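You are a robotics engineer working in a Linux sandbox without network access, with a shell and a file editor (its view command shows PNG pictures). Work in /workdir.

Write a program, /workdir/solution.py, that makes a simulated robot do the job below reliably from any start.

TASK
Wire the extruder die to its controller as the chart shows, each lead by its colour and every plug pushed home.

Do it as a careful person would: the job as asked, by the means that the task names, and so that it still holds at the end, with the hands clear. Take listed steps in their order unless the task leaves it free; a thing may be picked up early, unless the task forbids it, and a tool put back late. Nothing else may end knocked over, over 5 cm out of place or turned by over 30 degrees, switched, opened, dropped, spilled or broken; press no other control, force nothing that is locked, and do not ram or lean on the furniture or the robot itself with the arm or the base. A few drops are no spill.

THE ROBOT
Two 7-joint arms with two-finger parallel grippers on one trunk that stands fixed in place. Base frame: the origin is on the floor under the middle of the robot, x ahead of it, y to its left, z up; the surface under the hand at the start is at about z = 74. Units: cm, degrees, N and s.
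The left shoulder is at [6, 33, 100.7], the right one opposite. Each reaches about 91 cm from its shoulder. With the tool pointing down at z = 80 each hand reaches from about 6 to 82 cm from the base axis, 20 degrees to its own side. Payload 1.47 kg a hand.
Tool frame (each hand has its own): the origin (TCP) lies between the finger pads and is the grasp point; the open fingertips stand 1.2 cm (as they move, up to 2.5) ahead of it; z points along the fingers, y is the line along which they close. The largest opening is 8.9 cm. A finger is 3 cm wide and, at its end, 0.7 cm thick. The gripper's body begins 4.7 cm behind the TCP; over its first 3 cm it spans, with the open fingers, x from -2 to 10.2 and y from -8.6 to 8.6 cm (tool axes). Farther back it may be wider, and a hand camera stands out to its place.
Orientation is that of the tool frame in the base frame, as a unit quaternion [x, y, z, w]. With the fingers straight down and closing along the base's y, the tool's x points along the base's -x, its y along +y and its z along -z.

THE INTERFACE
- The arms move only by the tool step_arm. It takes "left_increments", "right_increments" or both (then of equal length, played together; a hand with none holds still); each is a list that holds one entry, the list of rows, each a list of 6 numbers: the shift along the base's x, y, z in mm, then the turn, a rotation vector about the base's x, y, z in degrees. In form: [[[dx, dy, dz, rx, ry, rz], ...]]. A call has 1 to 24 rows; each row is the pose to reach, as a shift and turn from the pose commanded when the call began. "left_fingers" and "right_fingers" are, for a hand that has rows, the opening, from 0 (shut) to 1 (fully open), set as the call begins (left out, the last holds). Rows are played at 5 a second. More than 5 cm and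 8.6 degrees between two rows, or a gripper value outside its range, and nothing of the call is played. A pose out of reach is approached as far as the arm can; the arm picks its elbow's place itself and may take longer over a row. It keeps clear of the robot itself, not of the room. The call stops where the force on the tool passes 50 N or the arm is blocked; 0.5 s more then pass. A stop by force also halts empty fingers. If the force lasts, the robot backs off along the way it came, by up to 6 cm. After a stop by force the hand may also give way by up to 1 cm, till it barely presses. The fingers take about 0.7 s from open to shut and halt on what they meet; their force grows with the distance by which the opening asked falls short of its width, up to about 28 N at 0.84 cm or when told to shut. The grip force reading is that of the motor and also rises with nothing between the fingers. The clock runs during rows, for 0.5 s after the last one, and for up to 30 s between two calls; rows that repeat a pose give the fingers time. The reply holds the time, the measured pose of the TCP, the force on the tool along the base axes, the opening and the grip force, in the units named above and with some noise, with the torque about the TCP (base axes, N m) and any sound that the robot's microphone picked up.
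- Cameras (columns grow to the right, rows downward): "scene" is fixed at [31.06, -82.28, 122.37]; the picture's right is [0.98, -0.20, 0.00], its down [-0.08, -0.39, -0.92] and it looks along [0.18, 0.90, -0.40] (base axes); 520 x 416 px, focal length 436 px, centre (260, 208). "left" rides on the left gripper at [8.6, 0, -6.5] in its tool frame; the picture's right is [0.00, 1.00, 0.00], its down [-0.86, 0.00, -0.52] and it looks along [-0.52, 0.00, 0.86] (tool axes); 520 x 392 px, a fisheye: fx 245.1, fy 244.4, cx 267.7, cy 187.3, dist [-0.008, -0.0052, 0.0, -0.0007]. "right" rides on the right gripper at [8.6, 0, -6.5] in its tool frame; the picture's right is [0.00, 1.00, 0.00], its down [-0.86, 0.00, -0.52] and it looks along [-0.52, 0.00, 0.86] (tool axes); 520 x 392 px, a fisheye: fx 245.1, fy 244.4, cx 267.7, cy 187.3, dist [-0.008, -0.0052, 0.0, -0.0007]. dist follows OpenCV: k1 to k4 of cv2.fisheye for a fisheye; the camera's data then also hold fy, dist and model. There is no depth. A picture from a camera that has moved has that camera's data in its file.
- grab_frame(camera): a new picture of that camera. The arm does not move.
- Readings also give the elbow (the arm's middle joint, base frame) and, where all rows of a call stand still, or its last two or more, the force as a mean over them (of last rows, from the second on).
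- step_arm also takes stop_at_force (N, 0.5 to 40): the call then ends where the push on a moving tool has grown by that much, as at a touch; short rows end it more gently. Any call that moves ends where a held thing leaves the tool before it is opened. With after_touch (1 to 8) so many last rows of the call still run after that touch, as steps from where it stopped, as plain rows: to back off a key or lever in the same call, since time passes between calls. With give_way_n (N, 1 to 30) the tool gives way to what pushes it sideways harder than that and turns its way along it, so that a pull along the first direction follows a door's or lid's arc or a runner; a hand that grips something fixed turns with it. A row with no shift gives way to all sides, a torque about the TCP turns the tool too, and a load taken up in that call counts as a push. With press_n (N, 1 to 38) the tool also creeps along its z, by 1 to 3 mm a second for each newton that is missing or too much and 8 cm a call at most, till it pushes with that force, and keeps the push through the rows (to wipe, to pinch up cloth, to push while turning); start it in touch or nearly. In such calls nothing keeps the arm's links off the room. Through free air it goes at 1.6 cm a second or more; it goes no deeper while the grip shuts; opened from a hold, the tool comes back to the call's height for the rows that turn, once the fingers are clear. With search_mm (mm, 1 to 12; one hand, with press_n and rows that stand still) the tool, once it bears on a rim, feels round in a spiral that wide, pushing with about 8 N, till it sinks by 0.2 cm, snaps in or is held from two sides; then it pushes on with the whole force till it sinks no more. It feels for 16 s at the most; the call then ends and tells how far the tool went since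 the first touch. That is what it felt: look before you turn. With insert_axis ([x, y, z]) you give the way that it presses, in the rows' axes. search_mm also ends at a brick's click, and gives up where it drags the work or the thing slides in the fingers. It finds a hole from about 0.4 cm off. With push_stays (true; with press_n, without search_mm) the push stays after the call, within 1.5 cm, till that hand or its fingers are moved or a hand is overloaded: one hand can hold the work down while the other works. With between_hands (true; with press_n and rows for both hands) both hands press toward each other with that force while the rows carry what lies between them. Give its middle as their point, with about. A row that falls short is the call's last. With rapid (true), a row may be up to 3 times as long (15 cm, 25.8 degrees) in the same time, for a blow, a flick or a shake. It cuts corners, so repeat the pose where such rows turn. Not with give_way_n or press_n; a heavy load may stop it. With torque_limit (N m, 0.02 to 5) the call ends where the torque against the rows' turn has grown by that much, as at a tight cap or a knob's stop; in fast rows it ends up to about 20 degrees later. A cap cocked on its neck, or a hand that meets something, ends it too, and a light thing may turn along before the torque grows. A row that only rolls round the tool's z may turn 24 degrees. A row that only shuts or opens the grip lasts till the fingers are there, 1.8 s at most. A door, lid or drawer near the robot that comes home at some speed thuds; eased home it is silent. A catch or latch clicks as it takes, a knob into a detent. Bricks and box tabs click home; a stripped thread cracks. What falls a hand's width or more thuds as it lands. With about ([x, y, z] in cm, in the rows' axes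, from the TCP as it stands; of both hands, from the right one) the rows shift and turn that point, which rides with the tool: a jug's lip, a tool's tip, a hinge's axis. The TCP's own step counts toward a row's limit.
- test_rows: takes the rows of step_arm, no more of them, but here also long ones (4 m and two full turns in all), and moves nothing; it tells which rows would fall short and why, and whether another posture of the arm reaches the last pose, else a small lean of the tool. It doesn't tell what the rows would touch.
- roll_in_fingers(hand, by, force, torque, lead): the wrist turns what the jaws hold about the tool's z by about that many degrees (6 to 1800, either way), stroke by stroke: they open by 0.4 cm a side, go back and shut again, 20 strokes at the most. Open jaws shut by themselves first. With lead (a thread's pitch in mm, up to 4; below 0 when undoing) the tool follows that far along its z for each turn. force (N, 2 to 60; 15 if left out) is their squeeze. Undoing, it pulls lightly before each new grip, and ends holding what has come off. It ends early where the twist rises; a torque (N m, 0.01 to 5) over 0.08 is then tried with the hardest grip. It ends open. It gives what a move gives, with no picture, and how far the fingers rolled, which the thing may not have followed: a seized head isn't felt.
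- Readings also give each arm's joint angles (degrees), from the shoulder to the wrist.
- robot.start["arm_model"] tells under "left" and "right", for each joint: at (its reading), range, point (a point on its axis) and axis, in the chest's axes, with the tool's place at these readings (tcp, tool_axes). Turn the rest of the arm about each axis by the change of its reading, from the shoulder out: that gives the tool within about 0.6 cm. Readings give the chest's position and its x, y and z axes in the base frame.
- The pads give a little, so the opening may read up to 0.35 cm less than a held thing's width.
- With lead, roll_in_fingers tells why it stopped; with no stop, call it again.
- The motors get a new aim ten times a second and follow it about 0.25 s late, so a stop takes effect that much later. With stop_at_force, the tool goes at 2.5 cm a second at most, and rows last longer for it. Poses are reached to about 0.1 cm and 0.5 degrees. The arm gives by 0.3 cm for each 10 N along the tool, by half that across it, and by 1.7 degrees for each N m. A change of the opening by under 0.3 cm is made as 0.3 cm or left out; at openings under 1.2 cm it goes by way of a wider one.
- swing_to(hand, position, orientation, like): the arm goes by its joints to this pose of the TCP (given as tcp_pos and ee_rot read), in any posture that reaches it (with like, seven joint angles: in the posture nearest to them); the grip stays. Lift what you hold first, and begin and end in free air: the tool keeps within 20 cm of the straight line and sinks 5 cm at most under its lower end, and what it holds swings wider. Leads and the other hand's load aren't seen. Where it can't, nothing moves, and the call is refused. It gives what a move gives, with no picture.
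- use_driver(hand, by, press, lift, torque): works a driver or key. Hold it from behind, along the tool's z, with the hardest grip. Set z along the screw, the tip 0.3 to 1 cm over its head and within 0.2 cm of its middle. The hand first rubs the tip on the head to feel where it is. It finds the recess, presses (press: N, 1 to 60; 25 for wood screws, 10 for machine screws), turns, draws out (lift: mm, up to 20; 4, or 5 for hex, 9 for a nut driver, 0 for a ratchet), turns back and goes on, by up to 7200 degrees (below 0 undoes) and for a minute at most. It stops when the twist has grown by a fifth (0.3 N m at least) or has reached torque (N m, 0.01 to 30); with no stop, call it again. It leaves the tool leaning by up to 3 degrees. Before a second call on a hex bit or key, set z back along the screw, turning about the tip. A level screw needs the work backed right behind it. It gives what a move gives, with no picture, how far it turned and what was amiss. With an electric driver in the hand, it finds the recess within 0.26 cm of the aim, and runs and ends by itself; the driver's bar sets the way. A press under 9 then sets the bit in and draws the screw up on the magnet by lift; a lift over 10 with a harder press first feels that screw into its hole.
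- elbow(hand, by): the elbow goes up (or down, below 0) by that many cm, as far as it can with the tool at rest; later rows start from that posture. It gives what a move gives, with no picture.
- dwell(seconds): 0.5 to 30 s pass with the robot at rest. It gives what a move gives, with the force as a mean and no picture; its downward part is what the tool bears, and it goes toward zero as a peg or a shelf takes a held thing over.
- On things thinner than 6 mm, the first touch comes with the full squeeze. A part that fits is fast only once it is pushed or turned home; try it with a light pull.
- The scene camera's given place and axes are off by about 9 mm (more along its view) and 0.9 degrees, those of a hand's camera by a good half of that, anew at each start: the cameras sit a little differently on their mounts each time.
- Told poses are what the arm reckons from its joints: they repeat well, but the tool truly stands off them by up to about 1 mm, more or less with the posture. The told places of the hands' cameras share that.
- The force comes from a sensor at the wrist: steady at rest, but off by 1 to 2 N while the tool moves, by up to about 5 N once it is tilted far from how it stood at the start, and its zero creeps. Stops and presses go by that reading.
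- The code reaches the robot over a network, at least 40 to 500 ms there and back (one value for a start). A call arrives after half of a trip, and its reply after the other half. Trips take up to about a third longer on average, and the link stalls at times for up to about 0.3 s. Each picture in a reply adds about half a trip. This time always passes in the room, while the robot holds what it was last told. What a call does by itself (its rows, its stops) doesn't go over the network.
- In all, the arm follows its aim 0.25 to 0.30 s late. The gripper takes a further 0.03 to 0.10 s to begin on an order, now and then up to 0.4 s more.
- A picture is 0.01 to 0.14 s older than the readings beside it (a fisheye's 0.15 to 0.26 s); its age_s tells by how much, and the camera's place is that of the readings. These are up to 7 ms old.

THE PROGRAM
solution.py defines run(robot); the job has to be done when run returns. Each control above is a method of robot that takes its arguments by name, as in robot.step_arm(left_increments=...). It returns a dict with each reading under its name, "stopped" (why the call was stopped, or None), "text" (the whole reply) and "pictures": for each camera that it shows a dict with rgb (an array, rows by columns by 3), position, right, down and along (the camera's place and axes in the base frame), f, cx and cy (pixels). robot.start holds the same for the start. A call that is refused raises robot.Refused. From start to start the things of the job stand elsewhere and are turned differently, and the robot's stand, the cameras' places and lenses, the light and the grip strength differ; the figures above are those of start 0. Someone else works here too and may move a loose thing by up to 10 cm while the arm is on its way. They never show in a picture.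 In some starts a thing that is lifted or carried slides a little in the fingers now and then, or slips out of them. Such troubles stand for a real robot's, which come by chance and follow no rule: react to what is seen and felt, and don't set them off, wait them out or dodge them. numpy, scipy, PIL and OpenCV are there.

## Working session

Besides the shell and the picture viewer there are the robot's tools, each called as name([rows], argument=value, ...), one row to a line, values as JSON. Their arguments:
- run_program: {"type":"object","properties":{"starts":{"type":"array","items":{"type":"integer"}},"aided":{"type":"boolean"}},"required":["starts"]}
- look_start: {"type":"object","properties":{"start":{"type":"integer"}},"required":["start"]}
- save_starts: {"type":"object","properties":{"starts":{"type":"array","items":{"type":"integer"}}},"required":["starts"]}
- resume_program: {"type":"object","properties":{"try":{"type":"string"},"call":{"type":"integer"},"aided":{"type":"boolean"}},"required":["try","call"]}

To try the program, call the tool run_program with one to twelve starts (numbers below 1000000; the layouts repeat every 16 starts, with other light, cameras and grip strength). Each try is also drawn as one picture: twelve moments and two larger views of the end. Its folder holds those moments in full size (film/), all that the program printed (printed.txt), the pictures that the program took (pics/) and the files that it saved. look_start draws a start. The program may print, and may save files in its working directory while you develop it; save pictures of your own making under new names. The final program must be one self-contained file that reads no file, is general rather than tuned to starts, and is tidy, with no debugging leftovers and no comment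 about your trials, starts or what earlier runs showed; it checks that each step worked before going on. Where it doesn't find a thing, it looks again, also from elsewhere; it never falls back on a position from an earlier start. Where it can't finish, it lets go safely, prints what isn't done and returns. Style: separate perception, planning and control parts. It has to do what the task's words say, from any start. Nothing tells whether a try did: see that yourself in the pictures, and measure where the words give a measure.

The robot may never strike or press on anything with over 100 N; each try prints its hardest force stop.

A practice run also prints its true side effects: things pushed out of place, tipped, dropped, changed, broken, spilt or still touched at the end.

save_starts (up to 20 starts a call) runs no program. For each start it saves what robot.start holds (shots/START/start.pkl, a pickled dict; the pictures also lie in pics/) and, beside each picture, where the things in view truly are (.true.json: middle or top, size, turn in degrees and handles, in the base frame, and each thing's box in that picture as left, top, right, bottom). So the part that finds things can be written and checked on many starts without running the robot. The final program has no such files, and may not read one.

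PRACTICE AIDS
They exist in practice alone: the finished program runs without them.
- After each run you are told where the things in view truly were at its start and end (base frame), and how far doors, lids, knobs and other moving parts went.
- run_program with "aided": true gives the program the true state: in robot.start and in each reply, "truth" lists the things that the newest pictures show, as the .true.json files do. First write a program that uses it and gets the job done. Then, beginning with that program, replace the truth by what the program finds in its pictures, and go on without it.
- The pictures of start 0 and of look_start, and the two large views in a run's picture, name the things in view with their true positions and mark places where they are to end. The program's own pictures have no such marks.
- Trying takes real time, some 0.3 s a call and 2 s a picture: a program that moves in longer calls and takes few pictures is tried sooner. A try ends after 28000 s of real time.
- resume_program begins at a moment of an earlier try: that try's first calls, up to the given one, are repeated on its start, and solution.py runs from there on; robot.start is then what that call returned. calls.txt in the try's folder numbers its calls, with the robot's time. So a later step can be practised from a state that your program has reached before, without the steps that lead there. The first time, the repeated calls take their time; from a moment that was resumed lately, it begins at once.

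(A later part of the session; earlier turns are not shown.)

View /tmp/end172.png

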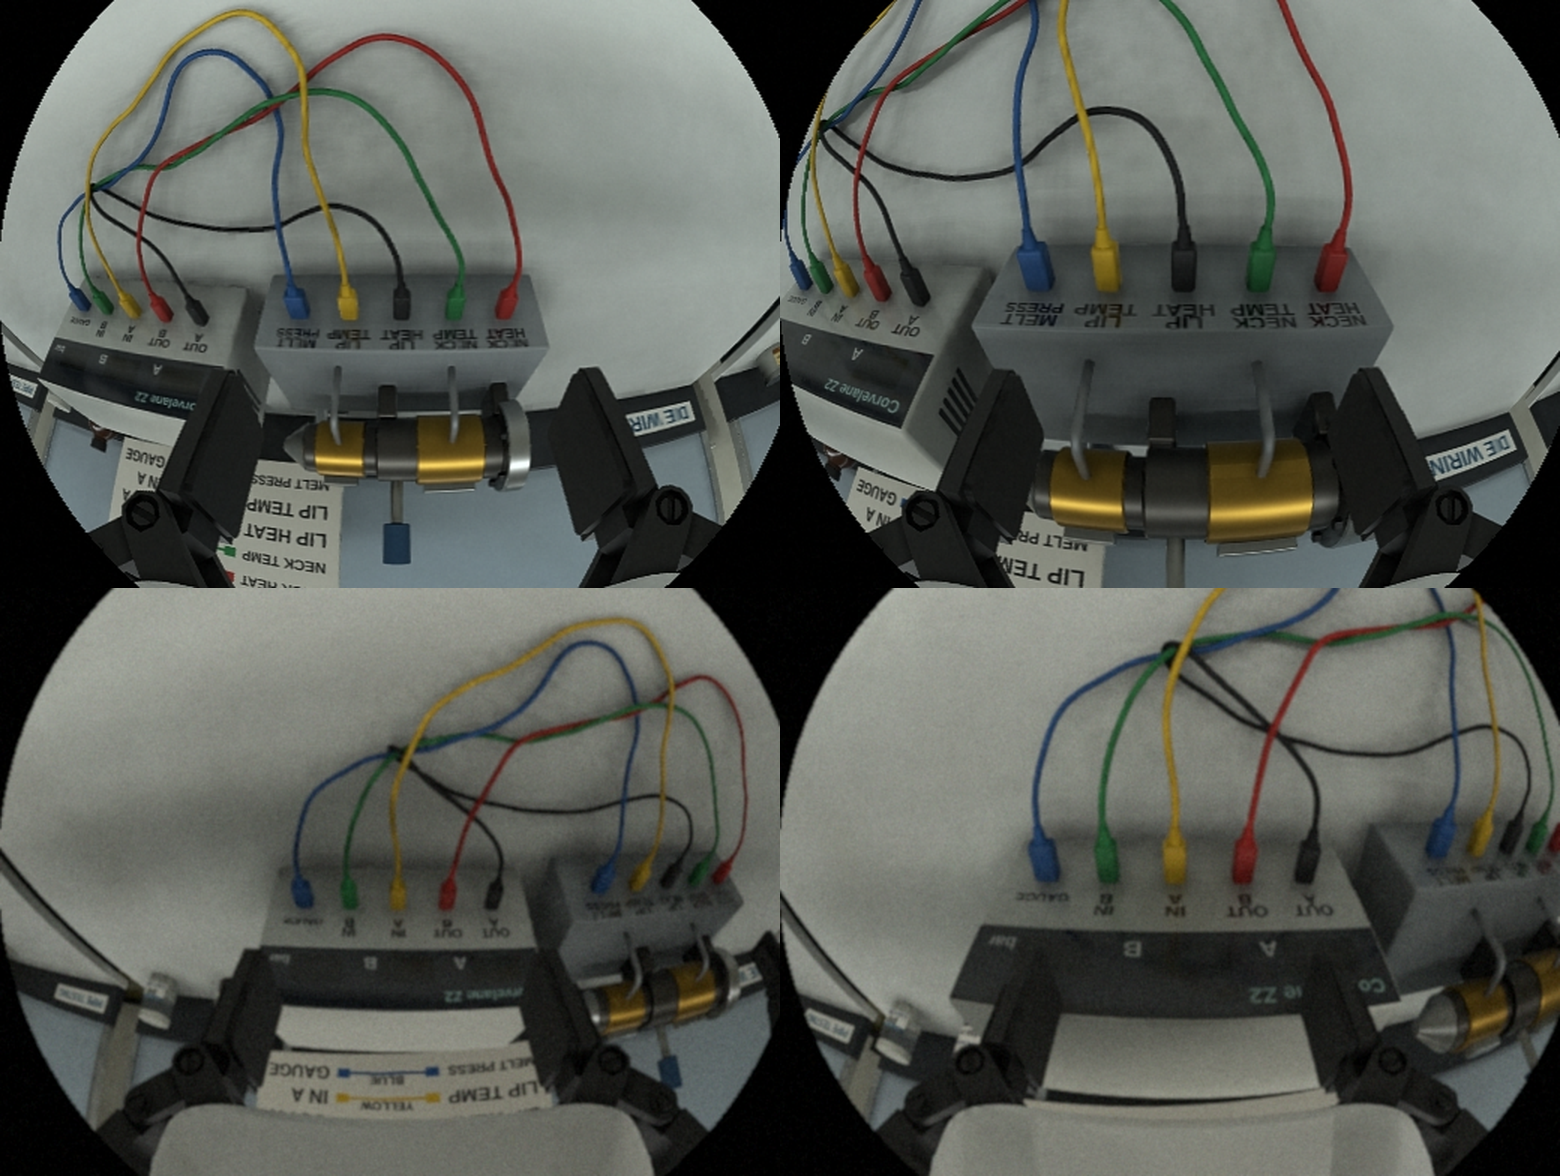

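```bash
cd /workdir && python3 - <<'E'
from PIL import Image, ImageDraw
import glob
ss=[160,161,162,163,164,229,166,167]
im=Image.new('RGB',(2080,1040))
for i,s in enumerate(ss):
    for j,h in enumerate(('left','right')):
        f=sorted(glob.glob(f'runs/040_start{s}/pics/*_{h}.png'))[-1]
        t=Image.open(f).convert('RGB').crop((90,70,430,240)).resize((520,260),Image.LANCZOS)
        ImageDraw.Draw(t).text((4,4),f'{s} {h}',fill=(255,0,255))
        im.paste(t,(((i%2)*2+j)*520,(i//2)*260))
im.save('/tmp/end040.png')
E
head -5 runs/041_start171/calls.txt | cut -c1-250; grep -il "thud\|left the tool\|slip" runs/04[01]_start*/calls.txt; grep -n "didn't go into" -B32 -A14 solution.py | sed -n 1,110p
```

```text
1 1.8 s step_arm
2 2.0 s grab_frame
3 4.1 s step_arm
4 4.3 s grab_frame
5 6.5 s step_arm
1809-        arm.tare()
1810-        reply = arm.step([arm.pose] * 3, press_n=9.0, search_mm=5.0, insert_axis=inward.tolist(),
1811-                         about=(tip - arm.pose.at).tolist())
1812-        if not (reply["stopped"] or arm.heard_snap) and short_of_home() > pin - 0.25:
1813-            return False
1814-        tilts = rocking_order(arm.pose.to_world(arm.held.at)[2], mouth[2])
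1815-        for tilt, last_tilt in zip(tilts, (0.0, *tilts)):
1816-            if arm.heard_snap or short_of_home() < -0.4:
1817-                break
1818-            arm.push(rocked(arm.eased(inward), station.panel, mouth, tilt - last_tilt), inward, 26.0 if tilt else 22.0)
1819-        arm.step([arm.eased(inward)] * 2)
1820-        self.doubts |= not arm.heard_snap
1821-        return arm.heard_snap or (short_of_home() < CATCH_DEPTH and self.is_fast(arm, inward))
1822-
1823-    def plug_in(self, station, colour):
1824-        arm, inward = station.arm, station.panel.inward
1825-        neighbour = self.other(station).panel.housing()
1826-        seats = (plugging_pose(station.home_of(colour), neighbour, margin) for margin in (0.3, 0.0))
1827-        seat = next(filter(None, seats), None)
1828-        if seat is None:
1829-            raise Setback(f"there is no room for the hand at the {colour} socket of the {station.name}")
1830-        home = seat.carrying(arm.held.inverse())
1831-        before = home.shifted(-(PLUG_TYPES[colour].pin + 0.3) * inward)
1832-        self.make_room(station, home.at)
1833-        self.carry(arm, before.shifted(-2.0 * inward), 2.5 * UP)
1834-        arm.feel_toward(before, 5.0)
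1835-        self.finish_plug(station, colour)
1836-
1837-    def finish_plug(self, station, colour):
1838-        arm = station.arm
1839-        if not self.push_home(station, colour):
1840-            arm.go([arm.pose.shifted(-4.0 * station.panel.inward)], 1.0)
1841:            raise Setback(f"the {colour} plug didn't go into the {station.name}")
1842-        station.seated.append(colour)
1843-        self.let_go(arm)
1844-
1845-    def deal_with(self, station, plug, grip, makes_way):
1846-        """Plug a plug in or, where that can't be done yet, move it."""
1847-        self.make_room(station, plug.middle)
1848-        plug, grip = self.look_closely(station, plug, grip)
1849-        self.tried_grips.append(grip)
1850-        if grip.kind == "hook":
1851-            self.hook_away(station.arm, plug, grip)
1852-            return
1853-        self.take(station, plug, grip)
1854-        fits_socket = not plug.kind.flat or abs(station.arm.gap - grip.width) < 0.15
1855-        if grip.kind == "exact" and fits_socket and not makes_way:
```

View /tmp/end040.png

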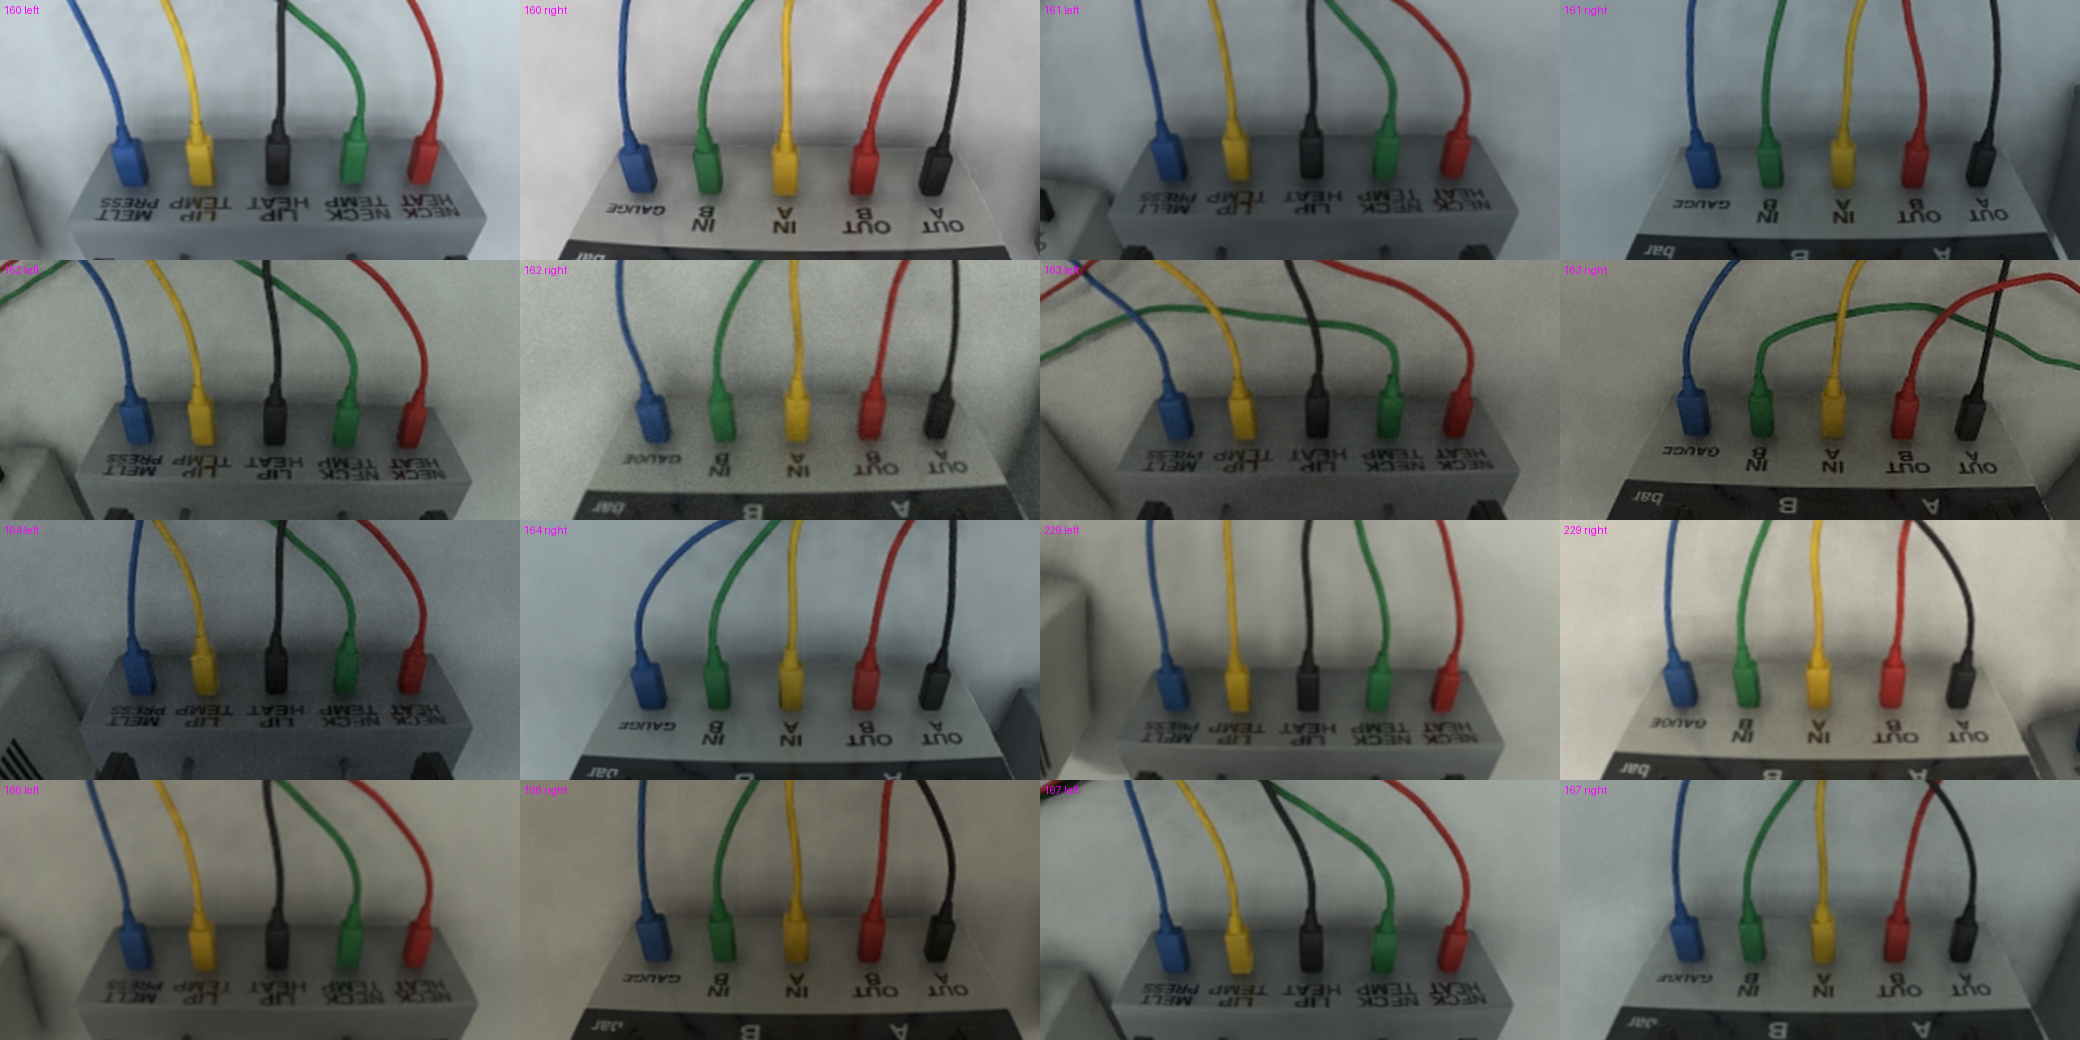

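View /workdir/runs/041_start171/film.png

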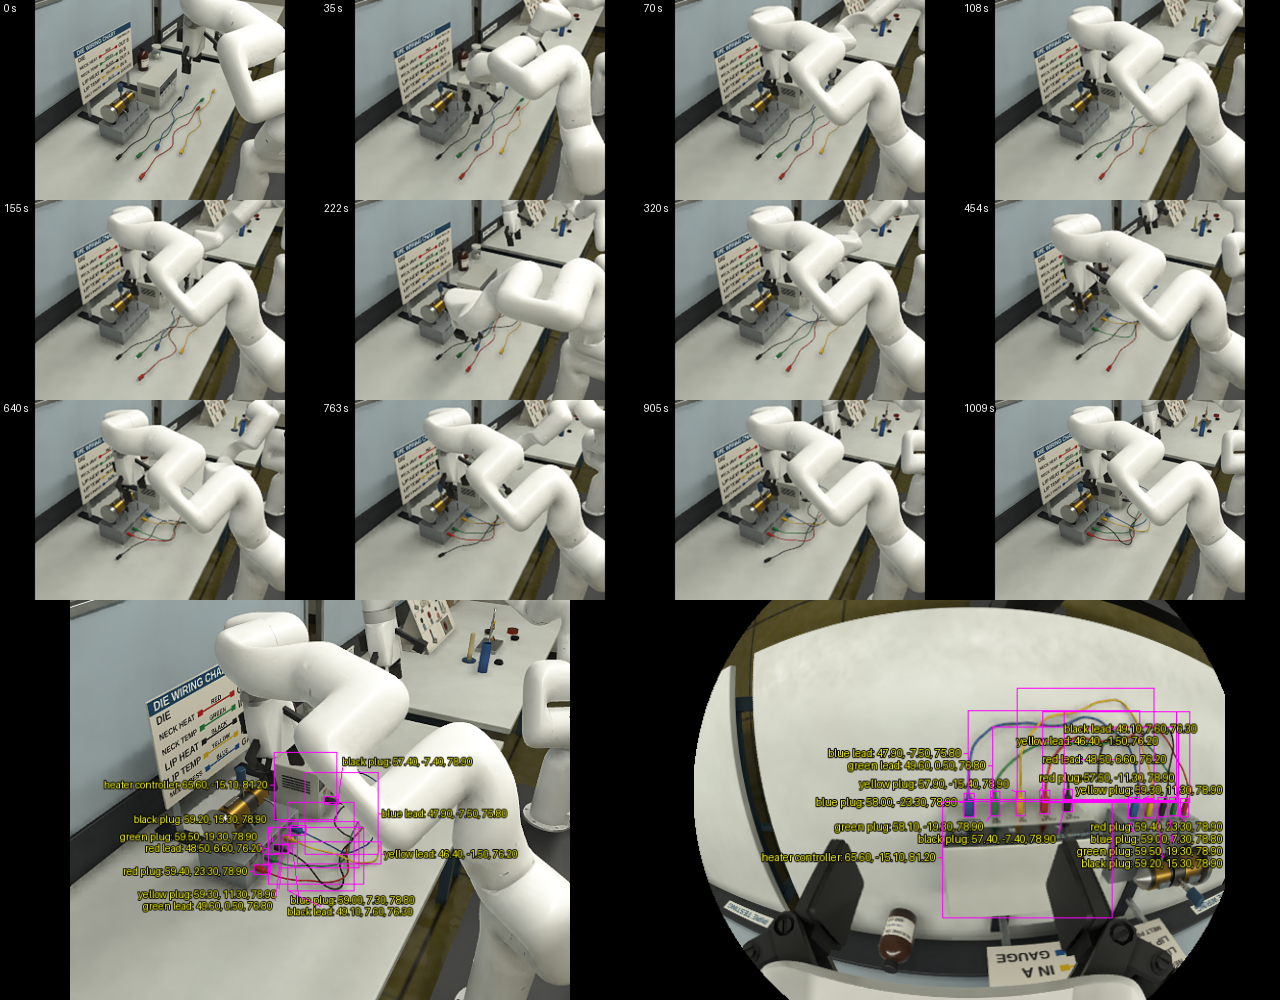

